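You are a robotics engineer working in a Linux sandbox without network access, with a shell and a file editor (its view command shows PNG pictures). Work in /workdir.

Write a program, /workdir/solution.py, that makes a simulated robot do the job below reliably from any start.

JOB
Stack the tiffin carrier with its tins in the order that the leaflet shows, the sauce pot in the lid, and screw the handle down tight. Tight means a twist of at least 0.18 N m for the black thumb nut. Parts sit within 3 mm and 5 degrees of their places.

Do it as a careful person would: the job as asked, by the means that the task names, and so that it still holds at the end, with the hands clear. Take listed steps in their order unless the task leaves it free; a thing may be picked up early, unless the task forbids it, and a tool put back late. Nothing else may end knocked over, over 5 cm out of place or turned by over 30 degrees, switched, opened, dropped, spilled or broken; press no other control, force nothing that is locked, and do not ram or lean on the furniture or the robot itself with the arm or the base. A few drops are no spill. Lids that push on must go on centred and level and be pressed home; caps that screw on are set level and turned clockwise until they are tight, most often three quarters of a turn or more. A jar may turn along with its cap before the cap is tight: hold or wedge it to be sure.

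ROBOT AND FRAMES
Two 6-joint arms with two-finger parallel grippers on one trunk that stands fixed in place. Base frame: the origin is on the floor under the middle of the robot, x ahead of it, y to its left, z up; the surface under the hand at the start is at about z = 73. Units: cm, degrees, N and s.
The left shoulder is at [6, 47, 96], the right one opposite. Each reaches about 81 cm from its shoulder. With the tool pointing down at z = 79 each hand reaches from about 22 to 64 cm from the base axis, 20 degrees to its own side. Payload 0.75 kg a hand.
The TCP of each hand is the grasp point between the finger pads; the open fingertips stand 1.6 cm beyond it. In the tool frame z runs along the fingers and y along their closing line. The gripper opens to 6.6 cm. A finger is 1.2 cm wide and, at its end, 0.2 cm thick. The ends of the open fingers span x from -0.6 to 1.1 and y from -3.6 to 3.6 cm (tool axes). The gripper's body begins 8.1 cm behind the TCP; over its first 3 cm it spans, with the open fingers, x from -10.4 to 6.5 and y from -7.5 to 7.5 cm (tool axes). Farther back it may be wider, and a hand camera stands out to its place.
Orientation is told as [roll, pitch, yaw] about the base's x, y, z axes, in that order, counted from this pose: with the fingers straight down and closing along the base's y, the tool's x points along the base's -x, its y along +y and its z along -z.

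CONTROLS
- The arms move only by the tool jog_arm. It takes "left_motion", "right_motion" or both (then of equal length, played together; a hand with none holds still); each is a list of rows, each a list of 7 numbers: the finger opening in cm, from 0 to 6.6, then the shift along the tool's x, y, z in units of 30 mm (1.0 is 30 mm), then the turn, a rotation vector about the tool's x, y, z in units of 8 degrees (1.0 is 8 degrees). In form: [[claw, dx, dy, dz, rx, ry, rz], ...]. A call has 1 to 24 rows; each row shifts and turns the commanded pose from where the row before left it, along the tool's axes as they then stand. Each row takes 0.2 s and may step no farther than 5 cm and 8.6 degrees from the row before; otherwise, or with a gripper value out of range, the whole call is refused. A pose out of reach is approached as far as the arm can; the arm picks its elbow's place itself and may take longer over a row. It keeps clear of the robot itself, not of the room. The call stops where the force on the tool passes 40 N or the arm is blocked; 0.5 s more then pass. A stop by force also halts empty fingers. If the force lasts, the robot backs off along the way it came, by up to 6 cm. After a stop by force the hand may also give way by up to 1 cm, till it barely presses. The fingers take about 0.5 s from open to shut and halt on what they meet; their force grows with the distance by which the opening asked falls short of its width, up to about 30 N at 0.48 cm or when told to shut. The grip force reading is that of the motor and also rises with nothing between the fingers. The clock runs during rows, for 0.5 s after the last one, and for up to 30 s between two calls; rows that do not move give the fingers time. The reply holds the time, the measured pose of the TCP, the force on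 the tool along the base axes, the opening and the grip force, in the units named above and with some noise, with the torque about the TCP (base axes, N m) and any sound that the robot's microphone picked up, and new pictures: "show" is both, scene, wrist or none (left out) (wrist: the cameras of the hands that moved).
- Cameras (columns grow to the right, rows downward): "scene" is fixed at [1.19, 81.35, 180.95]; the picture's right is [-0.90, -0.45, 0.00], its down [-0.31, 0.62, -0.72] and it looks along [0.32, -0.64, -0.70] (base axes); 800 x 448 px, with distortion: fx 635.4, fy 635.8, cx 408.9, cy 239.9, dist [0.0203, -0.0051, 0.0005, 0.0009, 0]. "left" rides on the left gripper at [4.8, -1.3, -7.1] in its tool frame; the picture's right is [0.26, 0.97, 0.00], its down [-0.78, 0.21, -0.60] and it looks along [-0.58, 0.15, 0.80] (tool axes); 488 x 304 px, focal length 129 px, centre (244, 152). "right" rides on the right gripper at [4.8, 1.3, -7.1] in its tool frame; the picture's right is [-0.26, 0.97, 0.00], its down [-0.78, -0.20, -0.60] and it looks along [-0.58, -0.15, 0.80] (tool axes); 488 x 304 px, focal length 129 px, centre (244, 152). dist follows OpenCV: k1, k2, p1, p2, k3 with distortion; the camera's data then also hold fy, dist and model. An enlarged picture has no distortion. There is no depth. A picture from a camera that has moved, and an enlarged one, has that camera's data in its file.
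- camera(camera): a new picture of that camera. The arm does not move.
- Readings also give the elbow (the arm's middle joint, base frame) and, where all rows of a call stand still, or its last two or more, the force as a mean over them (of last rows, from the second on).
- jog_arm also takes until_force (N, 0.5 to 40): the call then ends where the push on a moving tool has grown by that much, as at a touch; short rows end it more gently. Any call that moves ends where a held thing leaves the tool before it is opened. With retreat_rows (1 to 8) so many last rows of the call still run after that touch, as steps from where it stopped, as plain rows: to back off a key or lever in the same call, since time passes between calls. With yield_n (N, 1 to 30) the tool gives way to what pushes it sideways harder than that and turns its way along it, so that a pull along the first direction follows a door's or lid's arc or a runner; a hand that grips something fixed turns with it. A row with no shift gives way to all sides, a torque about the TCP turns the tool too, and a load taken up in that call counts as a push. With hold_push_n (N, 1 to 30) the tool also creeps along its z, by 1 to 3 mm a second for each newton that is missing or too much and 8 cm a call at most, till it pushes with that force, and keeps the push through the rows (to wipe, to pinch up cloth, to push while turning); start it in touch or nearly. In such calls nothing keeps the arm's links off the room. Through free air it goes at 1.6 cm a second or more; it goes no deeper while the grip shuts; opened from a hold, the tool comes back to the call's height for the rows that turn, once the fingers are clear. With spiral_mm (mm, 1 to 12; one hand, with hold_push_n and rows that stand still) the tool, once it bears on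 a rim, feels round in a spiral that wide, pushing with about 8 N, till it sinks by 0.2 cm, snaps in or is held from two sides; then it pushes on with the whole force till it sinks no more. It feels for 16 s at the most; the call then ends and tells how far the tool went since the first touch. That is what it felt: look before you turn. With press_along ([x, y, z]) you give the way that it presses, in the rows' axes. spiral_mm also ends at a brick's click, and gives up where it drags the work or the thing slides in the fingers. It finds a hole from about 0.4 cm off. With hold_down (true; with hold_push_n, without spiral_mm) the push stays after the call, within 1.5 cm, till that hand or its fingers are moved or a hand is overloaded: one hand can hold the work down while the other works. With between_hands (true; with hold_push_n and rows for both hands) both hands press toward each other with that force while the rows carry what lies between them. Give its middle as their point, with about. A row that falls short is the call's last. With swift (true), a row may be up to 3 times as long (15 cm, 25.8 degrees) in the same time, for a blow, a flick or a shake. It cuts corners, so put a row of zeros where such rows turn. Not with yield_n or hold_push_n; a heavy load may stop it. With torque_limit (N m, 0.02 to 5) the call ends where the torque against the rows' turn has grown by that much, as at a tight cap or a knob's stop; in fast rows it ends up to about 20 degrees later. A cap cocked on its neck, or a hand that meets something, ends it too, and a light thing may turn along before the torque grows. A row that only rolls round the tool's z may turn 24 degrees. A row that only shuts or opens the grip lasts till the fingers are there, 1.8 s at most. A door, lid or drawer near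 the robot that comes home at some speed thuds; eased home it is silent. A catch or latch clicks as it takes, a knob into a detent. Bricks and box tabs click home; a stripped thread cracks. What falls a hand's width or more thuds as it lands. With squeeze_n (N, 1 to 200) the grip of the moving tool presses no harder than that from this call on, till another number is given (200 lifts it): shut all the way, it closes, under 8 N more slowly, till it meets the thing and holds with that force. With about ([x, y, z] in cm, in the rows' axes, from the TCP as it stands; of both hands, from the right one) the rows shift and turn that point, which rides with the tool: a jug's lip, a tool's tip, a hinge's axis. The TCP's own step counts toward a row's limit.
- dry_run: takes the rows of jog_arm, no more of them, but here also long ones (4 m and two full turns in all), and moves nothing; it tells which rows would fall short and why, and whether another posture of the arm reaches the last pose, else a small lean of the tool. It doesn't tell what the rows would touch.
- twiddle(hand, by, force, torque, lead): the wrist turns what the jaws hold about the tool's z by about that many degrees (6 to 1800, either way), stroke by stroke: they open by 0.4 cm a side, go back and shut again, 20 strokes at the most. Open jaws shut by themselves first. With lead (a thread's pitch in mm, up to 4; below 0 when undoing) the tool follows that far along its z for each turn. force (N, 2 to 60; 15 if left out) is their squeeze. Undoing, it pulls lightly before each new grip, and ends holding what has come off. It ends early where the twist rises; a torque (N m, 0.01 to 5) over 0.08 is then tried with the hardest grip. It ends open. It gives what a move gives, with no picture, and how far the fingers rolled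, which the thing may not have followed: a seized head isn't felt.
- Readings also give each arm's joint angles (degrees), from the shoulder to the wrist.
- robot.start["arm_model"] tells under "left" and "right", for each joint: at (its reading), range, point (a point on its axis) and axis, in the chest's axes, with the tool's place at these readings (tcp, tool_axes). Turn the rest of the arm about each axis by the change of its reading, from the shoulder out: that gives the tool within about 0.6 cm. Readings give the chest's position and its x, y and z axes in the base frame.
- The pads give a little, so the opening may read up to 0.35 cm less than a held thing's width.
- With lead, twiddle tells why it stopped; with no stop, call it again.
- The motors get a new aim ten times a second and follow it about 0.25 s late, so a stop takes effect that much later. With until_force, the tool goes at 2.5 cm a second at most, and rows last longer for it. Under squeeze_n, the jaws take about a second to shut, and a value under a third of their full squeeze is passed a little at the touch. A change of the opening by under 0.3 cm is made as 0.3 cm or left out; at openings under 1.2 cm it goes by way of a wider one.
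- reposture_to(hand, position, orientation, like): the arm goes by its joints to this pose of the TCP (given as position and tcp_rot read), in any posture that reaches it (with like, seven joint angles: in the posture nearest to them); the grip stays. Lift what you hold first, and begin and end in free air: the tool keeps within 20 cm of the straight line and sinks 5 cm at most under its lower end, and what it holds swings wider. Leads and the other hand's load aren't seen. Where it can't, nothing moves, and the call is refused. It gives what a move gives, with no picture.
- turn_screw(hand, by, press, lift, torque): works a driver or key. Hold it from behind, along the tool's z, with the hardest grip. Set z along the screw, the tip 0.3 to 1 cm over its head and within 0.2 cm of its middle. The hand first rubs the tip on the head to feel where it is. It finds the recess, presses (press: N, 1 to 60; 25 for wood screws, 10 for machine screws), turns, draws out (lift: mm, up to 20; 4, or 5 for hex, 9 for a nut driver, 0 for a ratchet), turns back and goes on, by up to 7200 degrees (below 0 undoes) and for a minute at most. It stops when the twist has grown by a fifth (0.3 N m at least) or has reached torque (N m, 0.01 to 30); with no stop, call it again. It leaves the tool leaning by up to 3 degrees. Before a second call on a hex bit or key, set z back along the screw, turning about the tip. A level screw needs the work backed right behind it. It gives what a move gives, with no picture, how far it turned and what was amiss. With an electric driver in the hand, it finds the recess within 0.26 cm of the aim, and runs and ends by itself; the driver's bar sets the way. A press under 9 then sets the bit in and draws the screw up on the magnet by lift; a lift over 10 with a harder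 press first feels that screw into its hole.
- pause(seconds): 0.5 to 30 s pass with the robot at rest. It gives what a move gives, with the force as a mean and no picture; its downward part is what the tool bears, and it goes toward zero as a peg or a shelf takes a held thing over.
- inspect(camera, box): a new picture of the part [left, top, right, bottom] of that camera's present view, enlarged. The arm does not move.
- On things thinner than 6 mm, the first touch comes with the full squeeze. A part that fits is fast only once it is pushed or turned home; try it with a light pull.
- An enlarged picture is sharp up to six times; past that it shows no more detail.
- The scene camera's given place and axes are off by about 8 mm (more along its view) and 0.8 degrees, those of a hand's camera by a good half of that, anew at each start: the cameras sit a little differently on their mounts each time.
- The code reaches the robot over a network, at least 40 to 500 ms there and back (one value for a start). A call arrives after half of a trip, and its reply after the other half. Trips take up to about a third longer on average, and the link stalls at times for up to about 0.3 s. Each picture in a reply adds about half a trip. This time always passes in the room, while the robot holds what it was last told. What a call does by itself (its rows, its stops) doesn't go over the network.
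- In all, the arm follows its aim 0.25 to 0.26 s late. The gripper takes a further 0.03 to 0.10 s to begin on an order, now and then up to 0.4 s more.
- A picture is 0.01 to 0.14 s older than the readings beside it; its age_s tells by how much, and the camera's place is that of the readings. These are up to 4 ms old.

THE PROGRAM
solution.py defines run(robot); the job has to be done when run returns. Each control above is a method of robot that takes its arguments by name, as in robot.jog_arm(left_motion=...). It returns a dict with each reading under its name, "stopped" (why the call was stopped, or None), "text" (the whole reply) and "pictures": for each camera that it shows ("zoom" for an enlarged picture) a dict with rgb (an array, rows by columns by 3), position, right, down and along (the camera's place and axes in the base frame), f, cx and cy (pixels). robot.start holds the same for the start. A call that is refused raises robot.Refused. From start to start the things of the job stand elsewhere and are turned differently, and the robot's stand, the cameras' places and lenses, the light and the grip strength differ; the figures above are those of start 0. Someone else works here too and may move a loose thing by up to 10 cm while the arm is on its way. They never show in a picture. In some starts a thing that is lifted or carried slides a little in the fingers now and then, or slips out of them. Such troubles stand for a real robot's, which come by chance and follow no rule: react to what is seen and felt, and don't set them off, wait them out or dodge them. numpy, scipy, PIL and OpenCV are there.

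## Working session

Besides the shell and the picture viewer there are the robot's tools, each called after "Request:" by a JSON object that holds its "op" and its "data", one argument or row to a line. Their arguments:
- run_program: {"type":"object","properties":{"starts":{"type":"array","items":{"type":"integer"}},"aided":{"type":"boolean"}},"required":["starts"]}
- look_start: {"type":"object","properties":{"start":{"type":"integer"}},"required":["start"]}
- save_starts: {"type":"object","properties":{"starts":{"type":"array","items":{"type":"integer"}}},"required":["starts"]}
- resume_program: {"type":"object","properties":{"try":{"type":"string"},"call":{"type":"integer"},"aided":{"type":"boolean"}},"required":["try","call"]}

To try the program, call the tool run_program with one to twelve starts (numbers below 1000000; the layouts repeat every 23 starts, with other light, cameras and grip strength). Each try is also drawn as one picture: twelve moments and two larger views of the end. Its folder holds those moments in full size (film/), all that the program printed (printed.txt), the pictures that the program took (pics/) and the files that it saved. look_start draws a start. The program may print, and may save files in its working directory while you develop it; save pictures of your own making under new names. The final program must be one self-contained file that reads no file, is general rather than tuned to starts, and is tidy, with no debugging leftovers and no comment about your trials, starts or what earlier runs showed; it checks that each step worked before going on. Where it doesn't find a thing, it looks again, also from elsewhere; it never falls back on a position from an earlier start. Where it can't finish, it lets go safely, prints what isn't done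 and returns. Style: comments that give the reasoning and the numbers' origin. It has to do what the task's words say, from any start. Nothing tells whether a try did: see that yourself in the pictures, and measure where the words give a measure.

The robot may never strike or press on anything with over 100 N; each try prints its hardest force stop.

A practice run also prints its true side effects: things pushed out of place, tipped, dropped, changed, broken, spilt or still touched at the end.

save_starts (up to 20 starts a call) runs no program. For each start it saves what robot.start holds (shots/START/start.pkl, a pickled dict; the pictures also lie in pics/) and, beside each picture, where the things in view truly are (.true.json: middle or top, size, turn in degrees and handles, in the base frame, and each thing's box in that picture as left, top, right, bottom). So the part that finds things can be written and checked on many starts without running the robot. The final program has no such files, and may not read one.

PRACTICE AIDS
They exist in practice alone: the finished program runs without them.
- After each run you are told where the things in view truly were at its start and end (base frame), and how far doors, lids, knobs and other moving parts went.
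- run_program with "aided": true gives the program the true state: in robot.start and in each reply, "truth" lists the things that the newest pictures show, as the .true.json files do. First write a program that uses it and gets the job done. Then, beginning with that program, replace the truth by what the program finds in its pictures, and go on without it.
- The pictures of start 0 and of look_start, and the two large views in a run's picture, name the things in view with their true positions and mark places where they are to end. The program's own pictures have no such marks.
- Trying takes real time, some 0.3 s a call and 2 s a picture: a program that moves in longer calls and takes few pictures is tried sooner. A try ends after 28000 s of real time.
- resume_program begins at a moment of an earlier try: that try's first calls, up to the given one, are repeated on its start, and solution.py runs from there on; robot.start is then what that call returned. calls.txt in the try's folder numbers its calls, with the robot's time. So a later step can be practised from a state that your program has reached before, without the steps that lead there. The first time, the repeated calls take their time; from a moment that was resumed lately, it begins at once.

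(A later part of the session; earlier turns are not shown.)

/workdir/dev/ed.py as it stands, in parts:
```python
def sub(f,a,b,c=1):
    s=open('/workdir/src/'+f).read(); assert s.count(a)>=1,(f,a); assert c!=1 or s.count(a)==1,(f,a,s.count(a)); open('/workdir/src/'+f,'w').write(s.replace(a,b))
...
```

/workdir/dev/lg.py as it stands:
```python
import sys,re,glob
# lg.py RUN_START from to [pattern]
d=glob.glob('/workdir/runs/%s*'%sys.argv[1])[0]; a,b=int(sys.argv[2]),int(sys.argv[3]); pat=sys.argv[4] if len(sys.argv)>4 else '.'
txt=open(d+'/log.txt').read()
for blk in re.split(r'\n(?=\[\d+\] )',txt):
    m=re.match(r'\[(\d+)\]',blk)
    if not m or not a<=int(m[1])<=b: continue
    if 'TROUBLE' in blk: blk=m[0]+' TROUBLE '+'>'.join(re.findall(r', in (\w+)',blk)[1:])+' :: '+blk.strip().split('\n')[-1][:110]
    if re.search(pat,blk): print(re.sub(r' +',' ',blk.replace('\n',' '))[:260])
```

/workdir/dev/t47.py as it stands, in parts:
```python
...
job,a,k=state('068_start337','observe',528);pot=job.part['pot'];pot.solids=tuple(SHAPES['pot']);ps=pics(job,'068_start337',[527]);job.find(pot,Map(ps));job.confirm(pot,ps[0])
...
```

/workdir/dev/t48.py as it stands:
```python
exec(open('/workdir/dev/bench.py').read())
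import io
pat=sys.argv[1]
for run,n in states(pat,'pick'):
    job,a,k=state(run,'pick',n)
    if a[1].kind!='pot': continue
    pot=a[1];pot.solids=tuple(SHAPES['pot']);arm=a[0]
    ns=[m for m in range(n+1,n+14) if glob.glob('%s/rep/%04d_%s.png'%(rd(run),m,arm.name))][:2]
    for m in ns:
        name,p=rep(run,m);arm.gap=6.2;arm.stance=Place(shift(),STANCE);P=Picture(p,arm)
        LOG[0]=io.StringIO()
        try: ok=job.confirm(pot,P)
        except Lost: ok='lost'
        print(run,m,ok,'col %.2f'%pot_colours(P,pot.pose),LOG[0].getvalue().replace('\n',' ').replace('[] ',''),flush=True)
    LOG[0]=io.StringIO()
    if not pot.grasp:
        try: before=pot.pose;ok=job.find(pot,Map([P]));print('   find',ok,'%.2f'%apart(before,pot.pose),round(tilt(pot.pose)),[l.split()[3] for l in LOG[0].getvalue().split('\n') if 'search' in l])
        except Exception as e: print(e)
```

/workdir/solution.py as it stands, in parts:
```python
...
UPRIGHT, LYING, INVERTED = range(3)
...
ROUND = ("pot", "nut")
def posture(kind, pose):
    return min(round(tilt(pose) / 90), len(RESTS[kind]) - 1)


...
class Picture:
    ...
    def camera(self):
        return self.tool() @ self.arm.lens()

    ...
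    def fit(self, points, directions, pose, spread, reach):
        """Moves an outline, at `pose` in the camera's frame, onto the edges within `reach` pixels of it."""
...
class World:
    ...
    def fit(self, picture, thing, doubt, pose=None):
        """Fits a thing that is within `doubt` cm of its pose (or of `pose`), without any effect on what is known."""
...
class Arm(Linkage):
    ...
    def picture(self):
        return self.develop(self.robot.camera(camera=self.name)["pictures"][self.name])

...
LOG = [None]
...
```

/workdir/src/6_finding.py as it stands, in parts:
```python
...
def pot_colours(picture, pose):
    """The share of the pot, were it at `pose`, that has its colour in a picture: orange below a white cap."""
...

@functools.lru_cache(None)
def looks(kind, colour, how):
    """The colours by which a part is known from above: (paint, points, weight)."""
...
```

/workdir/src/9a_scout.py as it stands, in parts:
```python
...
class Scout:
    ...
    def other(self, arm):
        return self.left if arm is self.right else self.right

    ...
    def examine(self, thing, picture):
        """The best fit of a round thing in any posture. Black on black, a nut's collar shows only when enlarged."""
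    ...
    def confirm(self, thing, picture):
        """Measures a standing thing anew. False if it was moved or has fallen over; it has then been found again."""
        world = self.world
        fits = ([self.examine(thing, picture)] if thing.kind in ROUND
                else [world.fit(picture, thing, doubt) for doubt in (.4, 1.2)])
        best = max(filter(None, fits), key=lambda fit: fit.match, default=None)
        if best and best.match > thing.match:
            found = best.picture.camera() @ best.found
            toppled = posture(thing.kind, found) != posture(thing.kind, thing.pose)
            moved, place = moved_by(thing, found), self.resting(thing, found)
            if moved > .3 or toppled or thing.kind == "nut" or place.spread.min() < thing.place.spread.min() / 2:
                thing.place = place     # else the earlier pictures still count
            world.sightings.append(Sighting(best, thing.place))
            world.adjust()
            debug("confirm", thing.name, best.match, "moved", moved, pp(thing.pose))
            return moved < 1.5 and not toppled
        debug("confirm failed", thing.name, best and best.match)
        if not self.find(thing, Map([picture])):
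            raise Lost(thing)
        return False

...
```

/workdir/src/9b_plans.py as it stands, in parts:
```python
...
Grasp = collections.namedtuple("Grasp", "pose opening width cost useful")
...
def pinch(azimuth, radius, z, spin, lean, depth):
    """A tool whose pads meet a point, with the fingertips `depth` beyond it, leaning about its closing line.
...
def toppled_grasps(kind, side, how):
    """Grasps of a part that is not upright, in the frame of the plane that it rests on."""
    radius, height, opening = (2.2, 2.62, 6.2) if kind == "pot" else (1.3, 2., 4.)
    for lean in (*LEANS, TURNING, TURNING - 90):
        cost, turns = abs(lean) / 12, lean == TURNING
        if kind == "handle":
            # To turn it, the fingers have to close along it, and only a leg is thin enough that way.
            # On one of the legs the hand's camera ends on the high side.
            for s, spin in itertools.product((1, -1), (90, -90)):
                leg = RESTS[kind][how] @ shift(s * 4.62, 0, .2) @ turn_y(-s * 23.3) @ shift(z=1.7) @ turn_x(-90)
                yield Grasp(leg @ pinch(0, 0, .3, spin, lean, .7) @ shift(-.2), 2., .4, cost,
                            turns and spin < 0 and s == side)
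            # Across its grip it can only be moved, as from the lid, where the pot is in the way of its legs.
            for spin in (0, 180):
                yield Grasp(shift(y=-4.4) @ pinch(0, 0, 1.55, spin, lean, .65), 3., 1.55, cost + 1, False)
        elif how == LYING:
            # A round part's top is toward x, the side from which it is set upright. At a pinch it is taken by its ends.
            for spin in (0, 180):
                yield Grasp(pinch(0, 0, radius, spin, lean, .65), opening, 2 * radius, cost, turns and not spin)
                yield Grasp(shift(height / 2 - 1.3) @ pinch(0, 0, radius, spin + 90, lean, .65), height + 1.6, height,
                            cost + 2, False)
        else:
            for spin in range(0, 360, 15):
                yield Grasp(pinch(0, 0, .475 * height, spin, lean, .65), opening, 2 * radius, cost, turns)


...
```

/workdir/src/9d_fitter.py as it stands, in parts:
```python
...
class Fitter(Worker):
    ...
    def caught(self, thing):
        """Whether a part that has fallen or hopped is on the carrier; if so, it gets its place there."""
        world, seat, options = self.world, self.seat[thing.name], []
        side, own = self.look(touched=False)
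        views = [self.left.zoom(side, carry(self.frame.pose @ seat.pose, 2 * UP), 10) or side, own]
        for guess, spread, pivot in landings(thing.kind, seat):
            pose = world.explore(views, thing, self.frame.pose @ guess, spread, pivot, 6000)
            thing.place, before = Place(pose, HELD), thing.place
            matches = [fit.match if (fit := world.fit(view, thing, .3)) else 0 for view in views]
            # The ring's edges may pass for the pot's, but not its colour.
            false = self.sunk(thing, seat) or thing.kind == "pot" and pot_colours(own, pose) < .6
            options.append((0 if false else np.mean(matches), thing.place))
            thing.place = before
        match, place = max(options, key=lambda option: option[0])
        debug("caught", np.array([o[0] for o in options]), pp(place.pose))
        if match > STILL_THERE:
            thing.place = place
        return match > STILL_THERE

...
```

Request:
{"op": "resume_program", "data": {
  "try": "068_start337",
  "call": 528
}}

```text
start 337: the program ran to its end; ended at 923 s after 108 calls; force stops 0; side effects: none; picture: runs/071_start337/film.png
truly, at the start (base frame, cm): green enamel tin middle [38.0, -26.8, 75.6], turned -90.0 degrees; red enamel tin middle [43.8, 15.1, 75.6], turned 166.0 degrees; white enamel tin middle [53.5, -26.8, 75.6], turned -90.0 degrees; yellow enamel tin middle [35.0, -3.7, 75.6], turned -91.0 degrees; carrier lid middle [57.2, 35.7, 74.6], turned 78.0 degrees; orange sauce pot middle [28.2, 22.6, 75.1], turned -167.0 degrees; carrier handle middle [28.3, -28.5, 76.4], turned -87.0 degrees; black thumb nut middle [28.6, -44.0, 74.8], turned 135.0 degrees; black thumb nut middle [41.9, -48.8, 74.8], turned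 -8.0 degrees; carrier frame middle [47.5, -6.3, 83.0], turned -90.0 degrees; blue prep board middle [44.5, -6.3, 73.4], turned -90.0 degrees
truly, at the end (base frame, cm): green enamel tin middle [45.8, -15.5, 76.4], turned -60.0 degrees; red enamel tin middle [45.8, -15.6, 80.0], turned 120.0 degrees; white enamel tin middle [45.8, -15.6, 83.6], turned -60.0 degrees; yellow enamel tin middle [45.8, -15.6, 87.2], turned -60.0 degrees; carrier lid middle [45.8, -15.5, 89.8], turned 120.0 degrees; orange sauce pot middle [45.8, -15.5, 90.7], turned 123.0 degrees; carrier handle middle [28.3, -28.5, 76.4], turned -87.0 degrees; black thumb nut middle [28.6, -44.0, 74.8], turned 135.0 degrees; black thumb nut middle [41.9, -48.8, 74.8], turned -8.0 degrees; carrier frame middle [45.9, -15.5, 83.0], turned -60.0 degrees; blue prep board middle [44.5, -6.3, 73.4], turned -90.0 degrees; tiffin leaflet middle [77.2, -12.7, 86.3], turned -94.0 degrees
['green tin', 'red tin', 'white tin', 'yellow tin', 'lid', 'pot']
```

```bash
cd /workdir; python dev/lg.py 071_start337 0 3000 | cut -c1-200 | head -70; cat /tmp/t48a.txt /tmp/t48b.txt | cut -c1-230
```

```text
[530] look [0.76 0.79]
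[531] caught [0 0 0 0 0 0 0 0 0 0 0 0 0] [ 46.01 -15.09 88.39] h60.2 t4.8
[534] search pot 0.96 [ 63.5 -25. 73.8] 0.0 0.0
[534] search pot 0.25 [ 62. -30.5 73.8] 240.0 90.0
[534] search pot 0.25 [ 62.25 -29.25 73.8 ] 0.0 180.0
[536] search pot 0.79 [ 63.5 -25. 73.8] 0.0 0.0
[536] search pot 0.26 [ 50.75 -11.5 73.8 ] 20.0 90.0
[536] search pot 0.47 [ 49. -10.5 73.8] 0.0 180.0
[538] search pot 0.94 [ 39.25 -20. 73.8 ] 0.0 0.0
[538] search pot 1.62 [ 38.75 -20.25 73.8 ] 20.0 90.0
[538] search pot 2.33 [ 39. -20. 73.8] 0.0 180.0
[538] relocate pot right [ 42.3 -32.17 76.42] h135.0 t180.0 4.17 False
[541] examined [1.37 1.94 2.07 1.79 0.91 0.62 0.68 0.83 0.89 2.77]
[541] confirm pot 0.89 moved 0.13 [ 39.1 -19.93 76.43] h-178.7 t179.9
[543] examined [1.29 1.46 0.87 0.73 0.61 0.72 1.28 1.81 1.7 2.78]
[543] confirm pot 0.95 moved 0.06 [ 39.06 -19.95 76.44] h-178.6 t179.9
[545] at pot [-0.03 0.04 0.04 -0.02 0.06 0.11] [-1.2 -2.5 3. ]
[546] shut 4.23 4.4 [-0.01 -0.18 0.02 -0.02 0.38 -0.13]
[548] track pot 0.83 [0.78 0.75] [ 0.01 0.13 -0.09 0.31 -1.74 -0.03]
[550] track pot 0.92 [0.88 0.9 ] [ 0.02 0.01 0.07 -0.08 1.36 -0.11]
[552] put pot [ 0.02 -0.07 -0.05 -0.18 -0.09 -0.16] [-1.8 -2. 3.3]
[557] examined [1.23 1.63 1.64 0.79 0.74 0.63 0.53 0.82 1.62 2.83]
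[557] confirm pot 0.9 moved 0.16 [ 42.33 -32.06 76.41] h135.3 t180.0
[557] relocate pot right [ 43.19 -31.49 76. ] h-30.0 t90.0 3.33 True
[560] examined [1.2 0.7 0.69 0.71 0.96 1.17 2.08 1.2 0.68 2.9 ]
[560] confirm pot 1.0 moved 0.01 [ 42.32 -32.05 76.42] h135.3 t180.0
[562] examined [1.18 0.7 0.72 0.75 0.66 1.27 1.18 1.95 0.99 2.89]
[562] confirm pot 1.0 moved 0.01 [ 42.31 -32.05 76.42] h135.3 t180.0
[564] at pot [-0.02 0.01 0.08 -0.24 0.11 -0.12] [-4.5 -0.3 3.2]
[565] shut 4.22 4.4 [-0.11 -0.01 0.16 0.02 0.39 0.2 ]
[567] track pot 0.95 [0.9 0.9] [-0.03 0.1 -0.01 -0.67 1.39 -3.01]
[570] track pot 0.94 [0.92 0.92] [-0.03 0. 0.07 -0.64 1.47 -0.69]
[572] put pot [-0.06 -0.08 0.05 -0.1 0.27 0.06] [-2.9 -1.1 2.7]
[577] examined [0.6 2.68 2.67 1.1 0.95 1.36 1.36 1.08 2.67 1.88]
[577] confirm pot 0.93 moved 0.43 [ 43.49 -31.1 75.99] h146.4 t90.0
[577] relocate pot right [ 46.32 -32.11 73.8 ] h-30.0 t0.0 3.33 True
[580] examined [0.9 2.9 2.87 1.25 1.26 1.22 1.26 1.23 2.82 1.7 ]
[580] confirm pot 0.91 moved 0.12 [ 43.55 -31.14 75.97] h-34.2 t90.0
[582] examined [0.93 2.83 2.85 1.18 1.1 1.01 1.01 1.36 2.87 1.49]
[582] confirm pot 0.87 moved 0.03 [ 43.55 -31.14 75.97] h-33.9 t89.9
[584] at pot [ 0.02 -0.03 0.12 0.07 -0.22 -0.07] [-5.4 -0.7 1.9]
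[585] shut 4.22 4.4 [-0.03 -0.12 0.19 -0.17 -0.06 0.1 ]
[587] track pot 0.77 [0.71 0.71] [-0.08 0.11 -0.04 0.15 -1.99 -0.23]
[590] track pot 0.83 [0.74 0.78] [-0.01 -0.04 0.17 1.39 2.55 1.84]
[593] put pot [-0.02 0.04 0.08 -0.13 -0. 0.26] [1.8 0. 2.8]
[598] examined [2.72 0.39 0.42 1.26 1.32 1.37 1.18 1.05 0.39 0.89]
[598] confirm pot 0.92 moved 0.19 [ 46.25 -32.02 73.8 ] h-29.9 t0.1
[600] examined [2.47 1.83 0.35 0.32 0.38 1.71 1.86 1.95 1.93 0.92]
[600] confirm pot 0.95 moved 0.14 [ 46.26 -32.08 73.8 ] h-28.9 t0.1
[602] examined [2.54 0.25 0.32 0.31 0.34 1.8 1.82 1.9 1.83 0.94]
[602] confirm pot 0.97 moved 0.03 [ 46.25 -32.07 73.8 ] h-28.9 t0.0
[604] at pot [-0.07 -0.1 -0.01 -0.05 0.27 0.15] [-0.6 0.1 3. ]
[605] shut 4.23 4.4 [-0.01 -0.1 0.14 0. 0.14 0.16]
[607] track pot 0.97 [0.95 0.9 ] [ 0.06 -0.05 0.01 0.23 -1.05 -0.07]
[611] confirm frame 0.7 moved 0.31 [ 46.13 -15.13 73.79] h120.9 t0.1
[615] look [0.73 0.76]
[616] track pot 0.98 [1.27 1.27 1.3 ] [ 0.02 -0.01 0.02 -0.17 1.36 0.22]
[616] whole [0.83 0.96] [ 46.18 -15.12 73.8 ] h120.7 t0.1 [ 0.64 1.42 17.27]
[616] hold 3.53 0.35 30.93
[619] look [0.72 0.79]
[620] track pot 0.95 [1.31 1.3 1.3 ] [-0.01 0.01 0.01 0.32 -0.03 0.03]
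[620] whole [0.83 0.96] [ 46.13 -15.15 73.79] h120.6 t0.1 [-0.66 0.23 5.91]
[621] zooms [0.69 0.81] [ 46.16 -15.02 73.8 ] h120.4 t0.0 [-0.81 0.42 5.3 ] 0.71
[623] trimmed [-0.07 0.23 5.9 ]
[624] plunged [ 0.45 0.62 -3.98]
[627] look [0.73 0.8 ]
[628] track pot 0.94 [1.33 1.29 1.31] [-0.01 -0.01 -0.03 -0.4 -0.71 0.02]
[628] whole [0.75 0.9 ] [ 46.14 -15.01 73.77] h120.4 t0.6 [ 0.71 -0.55 -8.48]
[629] zooms [0.74 0.87] [ 46.12 -14.98 73.78] h120.5 t0.2 [ 0.87 -0.16 -8.9 ] 0.82
[630] seated None [-0.47 -0.15 -0.73] [ 7.5 6.4 -0.6]
068_start143 442 True col 0.77 examined [2.49 1.82 0.43 0.37 0.33 1.85 1.84 1.88 1.84 0.88] confirm pot 0.95 moved 0.09 [38.18 33.9  73.85] h-3.3 t0.0 
068_start143 444 True col 0.79 examined [2.54 0.42 0.43 0.37 1.86 1.95 1.99 2.02 1.85 1.  ] confirm pot 0.96 moved 0.02 [38.18 33.9  73.85] h-3.1 t0.1 
   find True 0.01 0 ['1.56', '0.27', '0.64']
068_start143 469 lost col 0.78 examined confirm failed pot None search pot 1.55 [31.75  1.25 73.8 ] 0.0 0.0 search pot 0.27 [28.75 -5.   73.8 ] 180.0 90.0 search pot 0.63 [32.    1.25 73.8 ] 0.0 180.0 found pot [31.75  1.25 73.8 ]
068_start143 472 lost col 0.78 examined confirm failed pot None search pot 1.57 [31.75  1.25 73.8 ] 0.0 0.0 search pot 0.28 [29.   -7.25 73.8 ] 180.0 90.0 search pot 0.61 [32.    1.25 73.8 ] 0.0 180.0 found pot [31.75  1.25 73.8 ]
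068_start300 538 True col 0.78 examined [2.47 1.89 1.95 1.88 1.92 0.31 0.31 0.3  1.91 0.84] confirm pot 0.92 moved 0.07 [30.81 29.56 73.84] h1.8 t0.0 
068_start300 540 True col 0.83 examined [2.52 0.27 1.86 1.89 1.98 1.94 1.8  1.78 0.26 0.86] confirm pot 0.86 moved 0.06 [30.81 29.56 73.84] h1.4 t0.1 
   find True 0.01 0 ['1.58', '0.36', '0.61']
068_start300 561 True col 0.83 examined [2.61 2.14 2.08 2.03 2.22 2.23 1.5  1.28] confirm pot 0.95 moved 0.02 [35.73  5.27 73.8 ] h-21.1 t0.0 
068_start300 564 True col 0.83 examined [2.65 1.85 1.79 2.18 2.28 1.44 1.27] confirm pot 1.0 moved 0.03 [35.74  5.26 73.8 ] h-21.0 t0.0 
068_start311 478 True col 0.79 examined [2.47 2.   1.94 1.93 1.92 0.41 0.36 0.36 1.88 0.91] confirm pot 0.89 moved 0.15 [33.7 35.4 73.9] h-0.1 t2.9 
068_start311 480 True col 0.81 examined [2.58 0.52 0.46 1.81 2.01 2.02 1.93 0.4  0.49 0.89] confirm pot 0.96 moved 0.07 [33.71 35.44 73.89] h-0.2 t2.3 
   find True 0.03 3 ['1.49', '0.31', '0.47']
068_start311 501 True col 0.82 examined [2.48 0.43 0.39 0.77 1.73 1.88 1.94 1.9  2.14 0.84] confirm pot 0.84 moved 0.13 [37.33  1.24 73.81] h-43.9 t0.0 
068_start311 504 True col 0.87 examined [2.65 0.42 0.46 0.3  1.85 1.85 1.51 1.8  1.78 0.9 ] confirm pot 0.92 moved 0.09 [37.32  1.24 73.82] h-44.4 t0.0 
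068_start314 418 True col 0.79 examined [2.51 1.87 0.56 0.53 0.54 1.97 1.93 2.   2.09 0.88] confirm pot 0.93 moved 0.1 [27.94 22.91 74.07] h-5.8 t1.8 
068_start314 420 True col 0.77 examined [2.49 0.49 0.52 1.86 1.96 2.06 2.05 1.94 0.39 0.91] confirm pot 0.94 moved 0.14 [27.91 22.91 74.05] h-7.1 t3.3 
   find True 0.02 6 ['1.52', '0.32', '0.47']
068_start314 443 lost col 0.81 examined confirm failed pot None search pot 1.58 [31.75  0.   73.8 ] 0.0 0.0 search pot 0.26 [26.25  7.75 73.8 ] 0.0 90.0 search pot 0.67 [31.75  0.   73.8 ] 0.0 180.0 found pot [31.75  0.   73.8 ] h
068_start314 445 True col 0.84 examined [2.63 1.96 1.88 0.43 0.39 1.7  1.97 1.87 1.94 1.01] confirm pot 0.95 moved 0.08 [31.8  -0.15 73.81] h-15.6 t0.0 
068_start315 453 True col 0.85 examined [2.53 1.92 1.95 1.93 1.9  0.48 0.53 0.46 0.48 0.79] confirm pot 0.83 moved 0.14 [31.19 27.89 73.83] h-4.1 t0.0 
068_start315 455 True col 0.84 examined [2.62 0.4  0.44 1.61 1.95 1.96 1.89 1.94 0.44 0.91] confirm pot 0.94 moved 0.12 [31.17 27.87 73.82] h-4.2 t0.0 
   find True 0.02 0 ['1.45', '0.31', '0.62']
068_start315 477 lost col 0.79 examined confirm failed pot None search pot 1.57 [31.5   1.75 73.8 ] 0.0 0.0 search pot 0.29 [ 32.5 -26.5  73.8] 180.0 90.0 search pot 0.64 [31.5  1.5 73.8] 0.0 180.0 found pot [31.5   1.75 73.8 ] h0
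068_start315 479 lost col 0.80 examined confirm failed pot None search pot 1.57 [31.5  1.5 73.8] 0.0 0.0 search pot 0.29 [ 33.  -26.   73.8] 0.0 90.0 search pot 0.66 [31.5  1.5 73.8] 0.0 180.0 found pot [31.5  1.5 73.8] h0.0 t0.0 
068_start316 451 True col 0.81 examined [2.58 2.13 2.14 0.58 0.58 0.57 2.07 1.96 1.98 0.92] confirm pot 0.95 moved 0.3 [23.37  4.11 74.03] h-4.4 t0.4 
068_start316 454 True col 0.83 examined [2.62 0.51 1.86 1.96 1.97 2.06 2.02 2.17 0.58 1.04] confirm pot 0.96 moved 0.05 [23.37  4.11 74.06] h-4.4 t0.3 
   find True 0.04 1 ['1.54', '0.33', '0.65']
068_start319 436 True col 0.87 examined [2.64 0.28 0.38 0.35 1.86 2.01 2.   1.99 1.87 0.98] confirm pot 0.95 moved 0.15 [38.73 29.81 73.83] h4.0 t0.0 
068_start319 439 True col 0.88 examined [2.71 0.31 0.35 1.87 1.86 1.92 1.94 1.84 0.28 1.04] confirm pot 0.96 moved 0.05 [38.73 29.81 73.83] h3.9 t0.1 
   find True 0.04 0 ['1.56', '0.25', '0.65']
068_start319 461 True col 0.84 examined [2.45 1.53 1.77 1.86 1.61 1.85 1.9  0.33 0.63 0.97] confirm pot 0.77 moved 0.09 [37.1   7.29 73.81] h-13.1 t0.0 
068_start319 464 True col 0.85 examined [2.58 1.75 1.9  1.52 1.64 1.94 0.48 0.58 0.51 1.07] confirm pot 0.88 moved 0.07 [37.11  7.29 73.82] h-13.2 t0.0 
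068_start320 940 True col 0.80 examined [2.43 1.84 1.96 1.91 1.75 0.29 0.38 0.51 1.85 0.55] confirm pot 0.86 moved 0.51 [31.6 38.2 73.7] h-5.1 t12.8 
068_start320 942 False col 0.82 examined [1.96 2.1  1.95 0.33 0.45 0.42 0.39 1.89 2.02 0.55] confirm failed pot 0.58 search pot 1.31 [31.25 38.5  73.8 ] 0.0 0.0 search pot 0.27 [26.75 39.   73.8 ] 0.0 90.0 search pot 0.49 [31.5  3
   find True 0.02 17 ['1.3', '0.26', '0.5']
068_start320 967 lost col 0.77 examined confirm failed pot None search pot 1.58 [32.    1.25 73.8 ] 0.0 0.0 search pot 0.26 [24.  -6.5 73.8] 280.0 90.0 search pot 0.66 [32.   1.5 73.8] 0.0 180.0 found pot [32.    1.25 73.8 ] h0.0 
068_start320 970 lost col 0.75 examined confirm failed pot None search pot 1.57 [32.    1.25 73.8 ] 0.0 0.0 search pot 0.28 [28.25 -4.25 73.8 ] 0.0 90.0 search pot 0.64 [32.    1.25 73.8 ] 0.0 180.0 found pot [32.    1.25 73.8 ] h
068_start328 457 True col 0.80 examined [2.53 1.94 1.94 1.87 1.86 1.83 0.45 0.37 0.36 0.88] confirm pot 0.93 moved 0.06 [28.02 29.8  73.86] h-0.2 t0.0 
068_start328 460 True col 0.79 examined [2.59 0.36 1.7  1.87 1.99 1.96 1.98 0.42 0.41 0.98] confirm pot 0.97 moved 0.03 [28.02 29.8  73.86] h-0.7 t0.1 
   find True 0.02 0 ['1.51', '0.28', '0.55']
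068_start328 483 lost col 0.77 examined confirm failed pot None search pot 1.57 [28.5 -1.  73.8] 0.0 0.0 search pot 0.33 [ 34.75 -10.    73.8 ] 340.0 90.0 search pot 0.66 [28.5  -0.75 73.8 ] 0.0 180.0 found pot [28.5 -1.  73.8] h0
068_start328 485 lost col 0.78 examined confirm failed pot None search pot 1.57 [28.5  -0.75 73.8 ] 0.0 0.0 search pot 0.31 [34.25 -8.5  73.8 ] 340.0 90.0 search pot 0.63 [28.5  -0.75 73.8 ] 0.0 180.0 found pot [28.5  -0.75 73.8 ]
068_start332 510 True col 0.80 examined [2.57 1.84 0.38 0.47 1.78 1.86 1.92 2.06 1.97 0.84] confirm pot 0.96 moved 0.27 [38.83 32.04 73.8 ] h-8.4 t0.0 
068_start332 513 True col 0.81 examined [2.57 0.4  0.43 1.91 1.9  1.95 1.77 1.93 0.42 0.92] confirm pot 0.95 moved 0.03 [38.84 32.03 73.8 ] h-8.5 t0.0 
   find True 0.04 0 ['1.53', '0.32', '0.61']
068_start332 536 True col 0.83 examined [2.55 0.36 1.75 1.71 1.82 1.91 1.95 1.93 0.27 0.9 ] confirm pot 0.89 moved 0.12 [41.73  2.84 73.81] h-45.7 t0.0 
068_start332 539 True col 0.85 examined [2.56 0.37 1.76 1.83 1.75 1.7  1.88 1.92 0.3  0.97] confirm pot 0.88 moved 0.1 [41.72  2.84 73.82] h-45.7 t0.0 
068_start336 471 True col 0.82 examined [2.59 1.96 1.95 0.36 0.4  0.36 1.76 1.93 2.04 1.07] confirm pot 0.95 moved 0.34 [36.28 26.97 73.8 ] h-12.3 t0.0 
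068_start336 473 True col 0.80 examined [2.55 0.39 0.34 0.39 1.86 1.95 1.93 1.87 1.83 0.94] confirm pot 0.96 moved 0.06 [36.28 26.95 73.8 ] h-12.6 t0.0 
   find True 0.05 0 ['1.57', '0.27', '0.72']
068_start336 494 lost col 0.77 examined confirm failed pot None search pot 1.57 [31.25  1.5  73.8 ] 0.0 0.0 search pot 0.25 [31.25  1.5  73.8 ] 320.0 90.0 search pot 0.62 [31.25  1.5  73.8 ] 0.0 180.0 found pot [31.25  1.5  73.8 ]
068_start336 496 lost col 0.77 examined confirm failed pot None search pot 1.55 [31.   1.5 73.8] 0.0 0.0 search pot 0.27 [28.  -5.5 73.8] 180.0 90.0 search pot 0.61 [31.25  1.5  73.8 ] 0.0 180.0 found pot [31.   1.5 73.8] h0.0 t0.
068_start337 484 True col 0.86 examined [2.63 1.96 0.57 0.42 0.53 0.39 1.96 2.11 2.06 0.9 ] confirm pot 0.91 moved 0.06 [27.97 22.86 74.09] h-0.3 t1.6 
068_start337 486 True col 0.80 examined [2.48 0.47 0.46 0.46 1.87 1.82 1.93 1.88 1.89 0.83] confirm pot 0.89 moved 0.19 [27.94 22.82 74.08] h-0.6 t3.1 
   find True 0.08 1 ['1.43', '0.36', '0.44']
068_start337 507 True col 0.76 examined [2.24 0.55 0.55 1.87 1.97 1.89 1.85 1.93 0.39 0.85] confirm pot 0.72 moved 0.09 [31.9  -2.28 73.8 ] h-15.2 t0.0 
068_start337 510 True col 0.78 examined [2.44 0.37 0.46 1.98 1.91 1.95 1.94 1.89 0.46 0.88] confirm pot 0.88 moved 0.11 [31.89 -2.28 73.81] h-14.6 t0.1 
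051_start120 438 lost col 0.00 examined [0.21 0.31 0.2  0.16 0.32 0.21 0.18 0.14 0.29 0.14] confirm failed pot 0.32 search pot 0.83 [33.  49.  73.8] 0.0 0.0 search pot 0.24 [30.25 25.75 73.8 ] 0.0 90.0 search pot 0.4 [35.5  25.75 
051_start120 446 False col 0.72 examined [0.23 0.22 0.46 0.17 0.35 0.34 0.39 0.17 0.21 0.25] confirm failed pot 0.23 search pot 1.56 [35.75 24.75 73.8 ] 0.0 0.0 search pot 0.31 [ 45.75 -32.    73.8 ] 80.0 90.0 search pot 0.8 [35.2
   find True 0.01 6 ['1.56', '0.31', '0.8']
051_start120 449 True col 0.86 examined [2.68 2.02 1.96 1.92 1.77 0.43 0.35 1.83 2.   0.94] confirm pot 0.95 moved 0.23 [35.64 24.92 73.8 ] h1.4 t0.0 
051_start120 451 True col 0.86 examined [2.7  0.42 0.39 0.42 1.85 1.94 1.95 1.98 1.86 1.02] confirm pot 0.97 moved 0.04 [35.64 24.9  73.8 ] h1.4 t0.0 
   find True 0.02 0 ['1.55', '0.26', '0.61']
051_start120 471 True col 0.86 examined [2.57 0.83 0.5  0.65 1.74 1.7  2.03 2.09 0.9 ] confirm pot 0.86 moved 0.03 [32.15  1.06 73.8 ] h-13.4 t0.1 
051_start120 473 True col 0.83 examined [2.59 0.3  0.34 0.4  1.83 1.93 1.84 1.89 1.87 0.93] confirm pot 0.95 moved 0.02 [32.16  1.05 73.79] h-14.7 t0.1 
051_start121 539 True col 0.77 examined [2.46 1.85 1.86 1.8  1.87 0.34 0.35 0.39 1.72 0.79] confirm pot 0.93 moved 0.05 [27.95 29.79 73.85] h-6.0 t0.0 
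051_start121 541 True col 0.78 examined [2.42 0.39 1.66 1.97 1.97 1.89 1.83 0.42 0.41 0.78] confirm pot 0.86 moved 0.07 [27.95 29.79 73.85] h-6.4 t0.1 
   find True 0.02 0 ['1.55', '0.34', '0.5']
051_start121 561 lost col 0.76 examined confirm failed pot None search pot 1.55 [28.5  -0.75 73.8 ] 0.0 0.0 search pot 0.27 [ 37.  -13.5  73.8] 160.0 90.0 search pot 0.6 [28.5 -0.5 73.8] 0.0 180.0 found pot [28.5  -0.75 73.8 ] h0.
051_start121 564 lost col 0.76 examined confirm failed pot None search pot 1.52 [28.5  -0.75 73.8 ] 0.0 0.0 search pot 0.27 [21.   4.  73.8] 0.0 90.0 search pot 0.57 [28.5  -0.75 73.8 ] 0.0 180.0 found pot [28.5  -0.75 73.8 ] h0.0
051_start122 524 True col 0.83 examined [2.59 1.9  1.91 1.81 1.75 1.89 0.37 0.39 0.32 0.92] confirm pot 0.94 moved 0.07 [33.53 23.63 73.84] h-1.5 t0.0 
051_start122 526 True col 0.83 examined [2.63 0.31 0.38 1.98 1.91 1.83 1.89 1.87 0.41 1.02] confirm pot 0.97 moved 0.05 [33.53 23.63 73.83] h-1.3 t0.1 
   find True 0.03 0 ['1.57', '0.24', '0.67']
051_start122 545 lost col 0.79 examined confirm failed pot None search pot 1.57 [27.25  0.25 73.8 ] 0.0 0.0 search pot 0.37 [ 57.5  -16.25  73.8 ] 240.0 90.0 search pot 0.66 [27.25  0.25 73.8 ] 0.0 180.0 found pot [27.25  0.25 73.
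051_start122 547 lost col 0.77 examined confirm failed pot None search pot 1.57 [27.25  0.25 73.8 ] 0.0 0.0 search pot 0.33 [40.75 -8.75 73.8 ] 220.0 90.0 search pot 0.64 [27.25  0.25 73.8 ] 0.0 180.0 found pot [27.25  0.25 73.8 ]
051_start123 451 True col 0.84 examined [2.57 0.39 1.81 1.81 2.08 2.11 1.99 1.88 0.41 0.94] confirm pot 0.89 moved 0.08 [27.8   8.92 74.  ] h-0.7 t2.4 
051_start123 453 True col 0.85 examined [2.68 0.42 0.47 1.79 1.68 1.67 1.87 1.94 0.38 1.16] confirm pot 0.96 moved 0.05 [27.83  8.94 73.98] h-1.0 t1.2 
   find True 0.05 1 ['1.36', '0.37', '0.48']
051_start124 462 True col 0.85 examined [2.64 1.66 1.9  1.84 1.83 1.89 0.25 0.36 1.78 0.9 ] confirm pot 0.95 moved 0.09 [30.5  29.27 73.85] h-5.0 t0.0 
051_start124 465 True col 0.84 examined [2.53 0.39 1.81 2.   2.04 1.89 1.74 0.49 0.48 0.91] confirm pot 0.86 moved 0.03 [30.49 29.27 73.85] h-4.9 t0.1 
   find True 0.03 0 ['1.52', '0.35', '0.57']
051_start124 484 lost col 0.80 examined confirm failed pot None search pot 1.58 [32.  -2.5 73.8] 0.0 0.0 search pot 0.29 [27.75 -8.5  73.8 ] 180.0 90.0 search pot 0.66 [32.   -2.25 73.8 ] 0.0 180.0 found pot [32.  -2.5 73.8] h0.0 
051_start124 486 lost col 0.80 examined confirm failed pot None search pot 1.57 [32.  -2.5 73.8] 0.0 0.0 search pot 0.3 [28.  -7.5 73.8] 180.0 90.0 search pot 0.66 [32.  -2.5 73.8] 0.0 180.0 found pot [32.  -2.5 73.8] h0.0 t0.0 
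051_start125 467 True col 0.81 examined [2.59 1.91 0.44 0.48 0.5  1.87 1.82 2.02 1.99 0.85] confirm pot 0.97 moved 0.32 [38.81 31.97 73.8 ] h-3.0 t0.0 
051_start125 469 True col 0.84 examined [2.63 0.37 0.39 1.81 1.95 1.9  1.95 1.94 1.84 0.95] confirm pot 0.95 moved 0.01 [38.81 31.97 73.8 ] h-4.4 t0.1 
   find True 0.02 0 ['1.57', '0.24', '0.65']
051_start125 489 True col 0.85 examined [2.56 0.33 1.66 1.86 1.57 1.6  1.82 1.75 0.47 0.97] confirm pot 0.86 moved 0.07 [41.68  2.62 73.8 ] h-41.9 t0.0 
051_start125 492 True col 0.85 examined [2.62 0.33 0.5  0.43 1.8  1.91 1.53 1.97 1.82 0.9 ] confirm pot 0.92 moved 0.04 [41.68  2.62 73.81] h-41.3 t0.0 
051_start126 398 True col 0.78 examined [2.49 1.92 1.86 1.84 0.41 0.34 0.41 1.92 1.97 0.97] confirm pot 0.93 moved 0.11 [35.68 26.19 73.84] h-2.1 t0.0 
051_start126 400 True col 0.79 examined [2.56 0.5  0.47 1.92 1.89 2.   2.02 1.91 0.42 1.11] confirm pot 0.97 moved 0.08 [35.67 26.18 73.84] h-2.5 t0.1 
   find True 0.02 0 ['1.57', '0.25', '0.59']
051_start126 422 lost col 0.82 examined confirm failed pot None search pot 1.58 [27.25  0.25 73.8 ] 0.0 0.0 search pot 0.33 [ 58.5 -17.5  73.8] 240.0 90.0 search pot 0.63 [27.25  0.25 73.8 ] 0.0 180.0 found pot [27.25  0.25 73.8 ]
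051_start126 424 lost col 0.83 examined confirm failed pot None search pot 1.57 [27.25  0.25 73.8 ] 0.0 0.0 search pot 0.32 [ 58.   -17.25  73.8 ] 240.0 90.0 search pot 0.62 [27.5   0.25 73.8 ] 0.0 180.0 found pot [27.25  0.25 73.
051_start127 471 True col 0.82 examined [2.53 1.98 1.93 2.17 2.08 2.   0.6  0.55 0.51 0.76] confirm pot 0.91 moved 0.12 [33.65 35.23 74.12] h-2.2 t3.5 
051_start127 473 True col 0.75 examined [2.29 0.47 1.64 1.74 1.67 1.82 1.82 0.49 0.42 1.09] confirm pot 0.82 moved 0.12 [33.66 35.27 74.1 ] h-4.0 t2.1 
   find True 0.11 3 ['1.25', '0.34', '0.51']
051_start127 494 True col 0.84 examined [2.6  0.6  1.98 2.09 1.85 1.99 2.02 1.12] confirm pot 0.91 moved 0.14 [37.24  1.17 73.81] h-44.6 t0.0 
051_start127 497 True col 0.84 examined [2.56 0.78 1.9  2.15 1.94 2.05 1.69 1.14] confirm pot 0.88 moved 0.01 [37.24  1.17 73.8 ] h-43.9 t0.1 
051_start128 411 True col 0.81 examined [2.5  0.54 0.48 0.52 1.98 2.   1.88 1.98 1.82 1.05] confirm pot 0.88 moved 0.97 [28.27 29.18 72.89] h1.3 t5.8 
051_start128 414 False col 0.92 examined [2.29 2.01 1.88 1.88 0.39 0.45 1.19 1.96 1.96 0.77] confirm failed pot 0.66 search pot 1.42 [28.5  28.75 73.8 ] 0.0 0.0 search pot 0.32 [29.25 27.5  73.8 ] 300.0 90.0 search pot 0.63 [28.5 
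   find True 0.10 10 ['1.43', '0.31', '0.63']
051_start128 438 lost col 0.84 examined confirm failed pot None search pot 1.58 [34.25 -2.5  73.8 ] 0.0 0.0 search pot 0.26 [26.25 -9.25 73.8 ] 180.0 90.0 search pot 0.67 [34.25 -2.25 73.8 ] 0.0 180.0 found pot [34.25 -2.5  73.8 ]
051_start128 441 lost col 0.83 examined confirm failed pot None search pot 1.57 [34.25 -2.5  73.8 ] 0.0 0.0 search pot 0.3 [29.  -8.  73.8] 0.0 90.0 search pot 0.64 [34.25 -2.5  73.8 ] 0.0 180.0 found pot [34.25 -2.5  73.8 ] h0.0 
051_start129 409 True col 0.82 examined [2.61 1.85 1.89 1.83 0.36 1.77 1.78 1.92 1.89 0.88] confirm pot 0.97 moved 0.31 [36.36 26.98 73.8 ] h-7.2 t0.0 
051_start129 412 True col 0.83 examined [2.58 0.33 0.4  0.31 1.99 1.86 1.89 1.88 1.82 0.9 ] confirm pot 0.92 moved 0.12 [36.38 26.95 73.81] h-7.2 t0.0 
   find True 0.04 0 ['1.57', '0.26', '0.64']
051_start129 435 True col 0.79 examined [2.4  0.27 0.32 1.98 2.02 1.89 1.93 1.86 0.38 0.81] confirm pot 0.82 moved 0.1 [31.3   1.29 73.81] h-30.0 t0.1 
051_start129 437 True col 0.80 examined [2.48 0.3  1.77 1.96 1.92 1.95 1.93 1.82 0.32 0.84] confirm pot 0.89 moved 0.07 [31.29  1.29 73.82] h-30.3 t0.1 
051_start130 586 True col 0.77 examined [2.46 1.93 0.55 0.46 0.48 1.77 1.96 2.05 2.03 0.89] confirm pot 0.91 moved 0.14 [28.02 22.95 74.1 ] h3.7 t3.7 
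051_start130 588 True col 0.75 examined [2.41 0.54 0.58 0.55 2.1  2.06 2.06 2.09 1.84 0.88] confirm pot 0.9 moved 0.16 [28.   22.88 74.08] h3.7 t3.7 
   find True 0.04 6 ['1.47', '0.34', '0.51']
051_start130 611 lost col 0.86 examined confirm failed pot None search pot 1.56 [32.   -2.25 73.8 ] 0.0 0.0 search pot 0.26 [26.5  4.5 73.8] 0.0 90.0 search pot 0.64 [32.25 -2.   73.8 ] 0.0 180.0 found pot [32.   -2.25 73.8 ] h0.0
051_start130 614 lost col 0.82 examined confirm failed pot None search pot 1.57 [32.25 -2.25 73.8 ] 0.0 0.0 search pot 0.22 [28.5 -9.5 73.8] 180.0 90.0 search pot 0.64 [32.25 -2.25 73.8 ] 0.0 180.0 found pot [32.25 -2.25 73.8 ] h0
051_start131 472 True col 0.79 examined [2.51 0.41 0.44 0.46 1.89 1.95 1.94 1.87 1.77 0.9 ] confirm pot 0.93 moved 0.13 [31.26 27.85 73.84] h-2.2 t0.0 
051_start131 475 True col 0.82 examined [2.62 0.4  0.34 1.78 2.03 2.02 2.01 1.84 0.49 1.06] confirm pot 0.99 moved 0.05 [31.25 27.84 73.85] h-2.1 t0.0 
   find True 0.03 0 ['1.54', '0.3', '0.6']
051_start131 496 True col 0.81 examined [2.58 0.38 2.06 1.96 1.87 1.74 0.51 0.56 0.32 0.92] confirm pot 0.96 moved 0.02 [31.74 -0.18 73.8 ] h-31.2 t0.0 
051_start131 498 lost col 0.78 examined confirm failed pot None search pot 1.58 [31.75 -0.25 73.8 ] 0.0 0.0 search pot 0.28 [28.75 -9.25 73.8 ] 180.0 90.0 search pot 0.62 [31.75  0.   73.8 ] 0.0 180.0 found pot [31.75 -0.25 73.8 ]
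```

View /workdir/runs/071_start337/film.png

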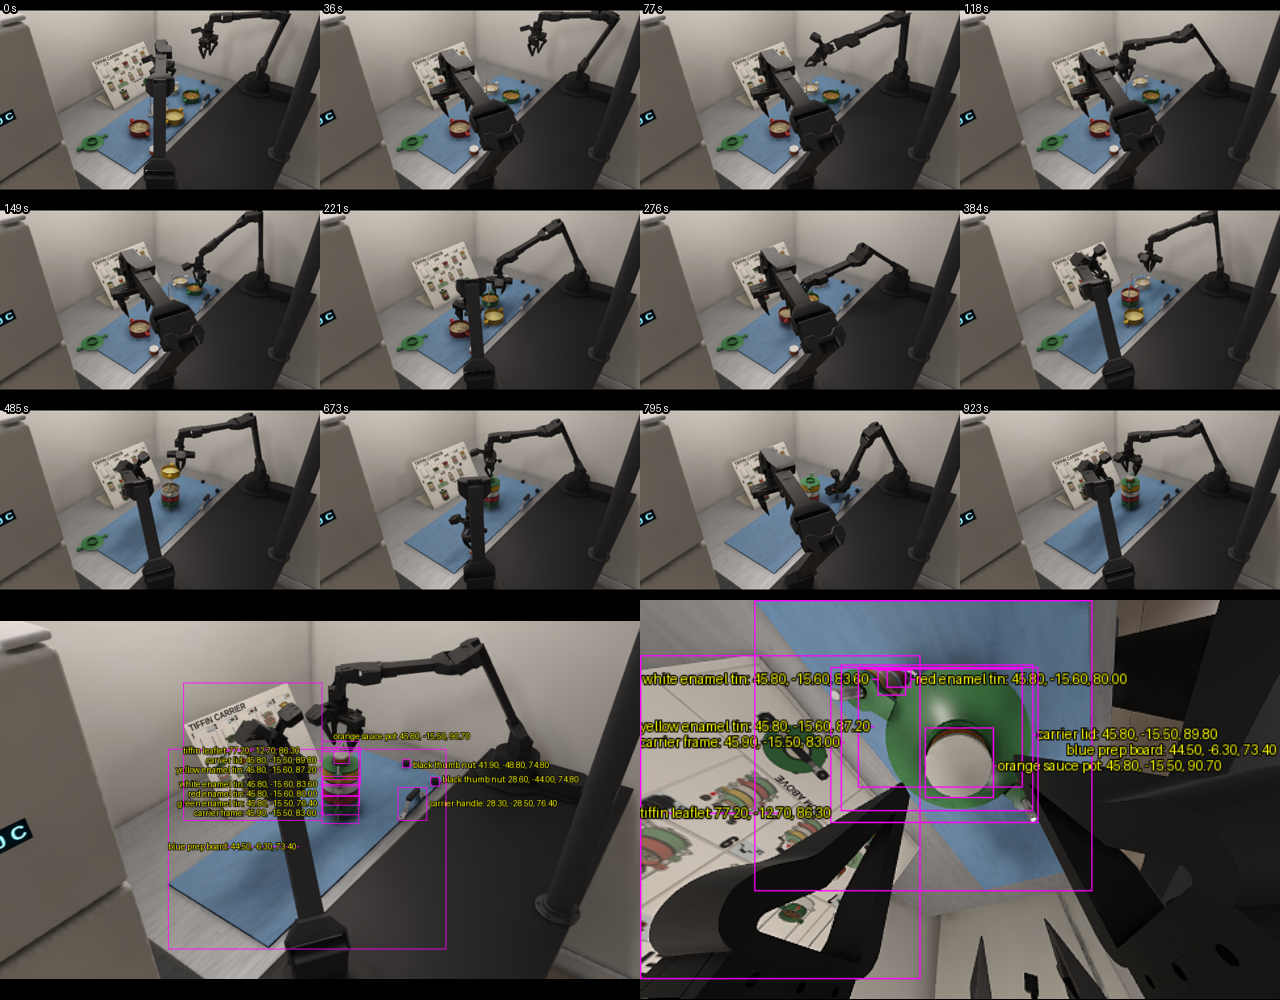

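```bash
cd /workdir; cat > /tmp/e5.py <<'EOF'
exec(open('/workdir/dev/ed.py').read())
sub('9a_scout.py','''        fits = ([self.examine(thing, picture)] if thing.kind in ROUND
                else [world.fit(picture, thing, doubt) for doubt in (.4, 1.2)])
        best = max(filter(None, fits), key=lambda fit: fit.match, default=None)
''','''        fits = [world.fit(picture, thing, doubt) for doubt in (.4, 1.2) if thing.kind != "nut"]
        best = max(filter(None, fits), key=lambda fit: fit.match, default=None)
        if thing.kind in ROUND and not (best and best.match > thing.match
                                        and cap_up(picture, picture.camera() @ best.found)):
            best = self.examine(thing, picture)
''')
sub('6_finding.py','''@functools.lru_cache(None)
def looks(''','''def cap_up(picture, pose):
    """Whether a picture shows the pot upright at `pose`. Blur and shade leave its colours at .7 or more."""
    return posture("pot", pose) == UPRIGHT and pot_colours(picture, pose) > .6


@functools.lru_cache(None)
def looks(''')
sub('9d_fitter.py','thing.kind == "pot" and pot_colours(own, pose) < .6','thing.kind == "pot" and not cap_up(own, pose)')
EOF
python /tmp/e5.py
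python - <<'EOF'
s=open('/workdir/dev/t48.py').read()
s=s.replace("arm=a[0]\n","arm=a[0];job.other(arm).read=job.other(arm).parked\n").split("    LOG[0]=io.StringIO()\n    if not pot.grasp")[0]
open('/workdir/dev/t48.py','w').write(s)
EOF
for p in '068_start3[01]*' '068_start3[23]*' '068_start1*' '051_start12[0-3]' '051_start12[4-7]' '051_start12[89]' '051_start13*'; do (OMP_NUM_THREADS=1 timeout 100 python dev/t48.py "$p" > "/tmp/t48_$(echo $p|tr -dc 0-9).out" 2>&1 &); done
timeout 60 python dev/t47.py | grep -E "^068|confirm"; sleep 5; cat /tmp/t48_*.out | awk '{print $3}' | sort | uniq -c; cat /tmp/t48_*.out | grep -E "lost|False|examined" | cut -c1-200; python dev/clean.py /workdir/solution.py; awk 'length>120' solution.py
```

```text
068_start337 [527] True [ 39.   -20.    76.42] h180.0 t180.0
[] confirm pot 0.9 moved 0.26 [ 39.26 -19.98  76.42] h180.0 t180.0
068_start337 [555] True [ 39.   -20.25  76.42] h180.0 t180.0
[] confirm pot 0.84 moved 0.39 [ 39.25 -19.95  76.42] h180.0 t180.0
068_start337 [583] True [ 39.   -20.25  76.42] h180.0 t180.0
[] confirm pot 0.9 moved 0.36 [ 39.25 -19.99  76.42] h-180.0 t180.0
068_start311 [714] True [ 32.25 -30.5   75.62] h180.0 t180.0
[] confirm pot 1.0 moved 1.14 [ 31.39 -30.25  74.68] h-10.3 t83.0
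068_start311 [717] True [ 32.   -29.5   75.62] h180.0 t180.0
[] confirm pot 0.93 moved 1.26 [ 31.25 -29.62  74.71] h-7.9 t82.3
068_start311 [719] True [ 32.75 -29.5   76.42] h180.0 t180.0
[] confirm failed pot 0.5
068_start311 [714, 717, 719] True [ 32.25 -30.    75.62] h180.0 t180.0
[] confirm pot 1.0 moved 1.19 [ 31.39 -30.2   74.75] h9.1 t84.4
[] confirm pot 0.9 moved 0.26 [ 39.26 -19.98  76.42] h180.0 t180.0
      1 False
     92 True
      1 lost
051_start120 438 lost col 0.00 examined [0.21 0.31 0.2  0.16 0.32 0.21 0.18 0.14 0.29 0.14] confirm failed pot 0.32 search pot 0.83 [33.  49.  73.8] 0.0 0.0 search pot 0.24 [30.25 25.75 73.8 ] 0.0 90.
051_start120 446 False col 0.72 examined [0.23 0.22 0.46 0.17 0.35 0.34 0.39 0.17 0.21 0.25] confirm failed pot 0.23 search pot 1.56 [35.75 24.75 73.8 ] 0.0 0.0 search pot 0.31 [ 45.75 -32.    73.8 ] 
unused arg lines eye 279
unused global INVERTED
undefined []
2442 lines
```

```bash
cd /workdir; python - <<'EOF'
exec(open('/workdir/dev/ed.py').read())
sub('9b_plans.py','''        else:
            for spin in range(0, 360, 15):
                yield Grasp(pinch(0, 0, .475''','''        elif how == INVERTED:
            for spin in range(0, 360, 15):
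                yield Grasp(pinch(0, 0, .475''')
EOF
python dev/clean.py /workdir/solution.py; grep -n -E "debug|save\(|pickle|open\(|traceback|truth" solution.py; python -c "import solution; print('ok')"; cp solution.py /tmp/solution_072.py; rm -rf /tmp/src_072; cp -r src /tmp/src_072
```

```text
unused arg lines eye 279
undefined []
2442 lines
ok
```

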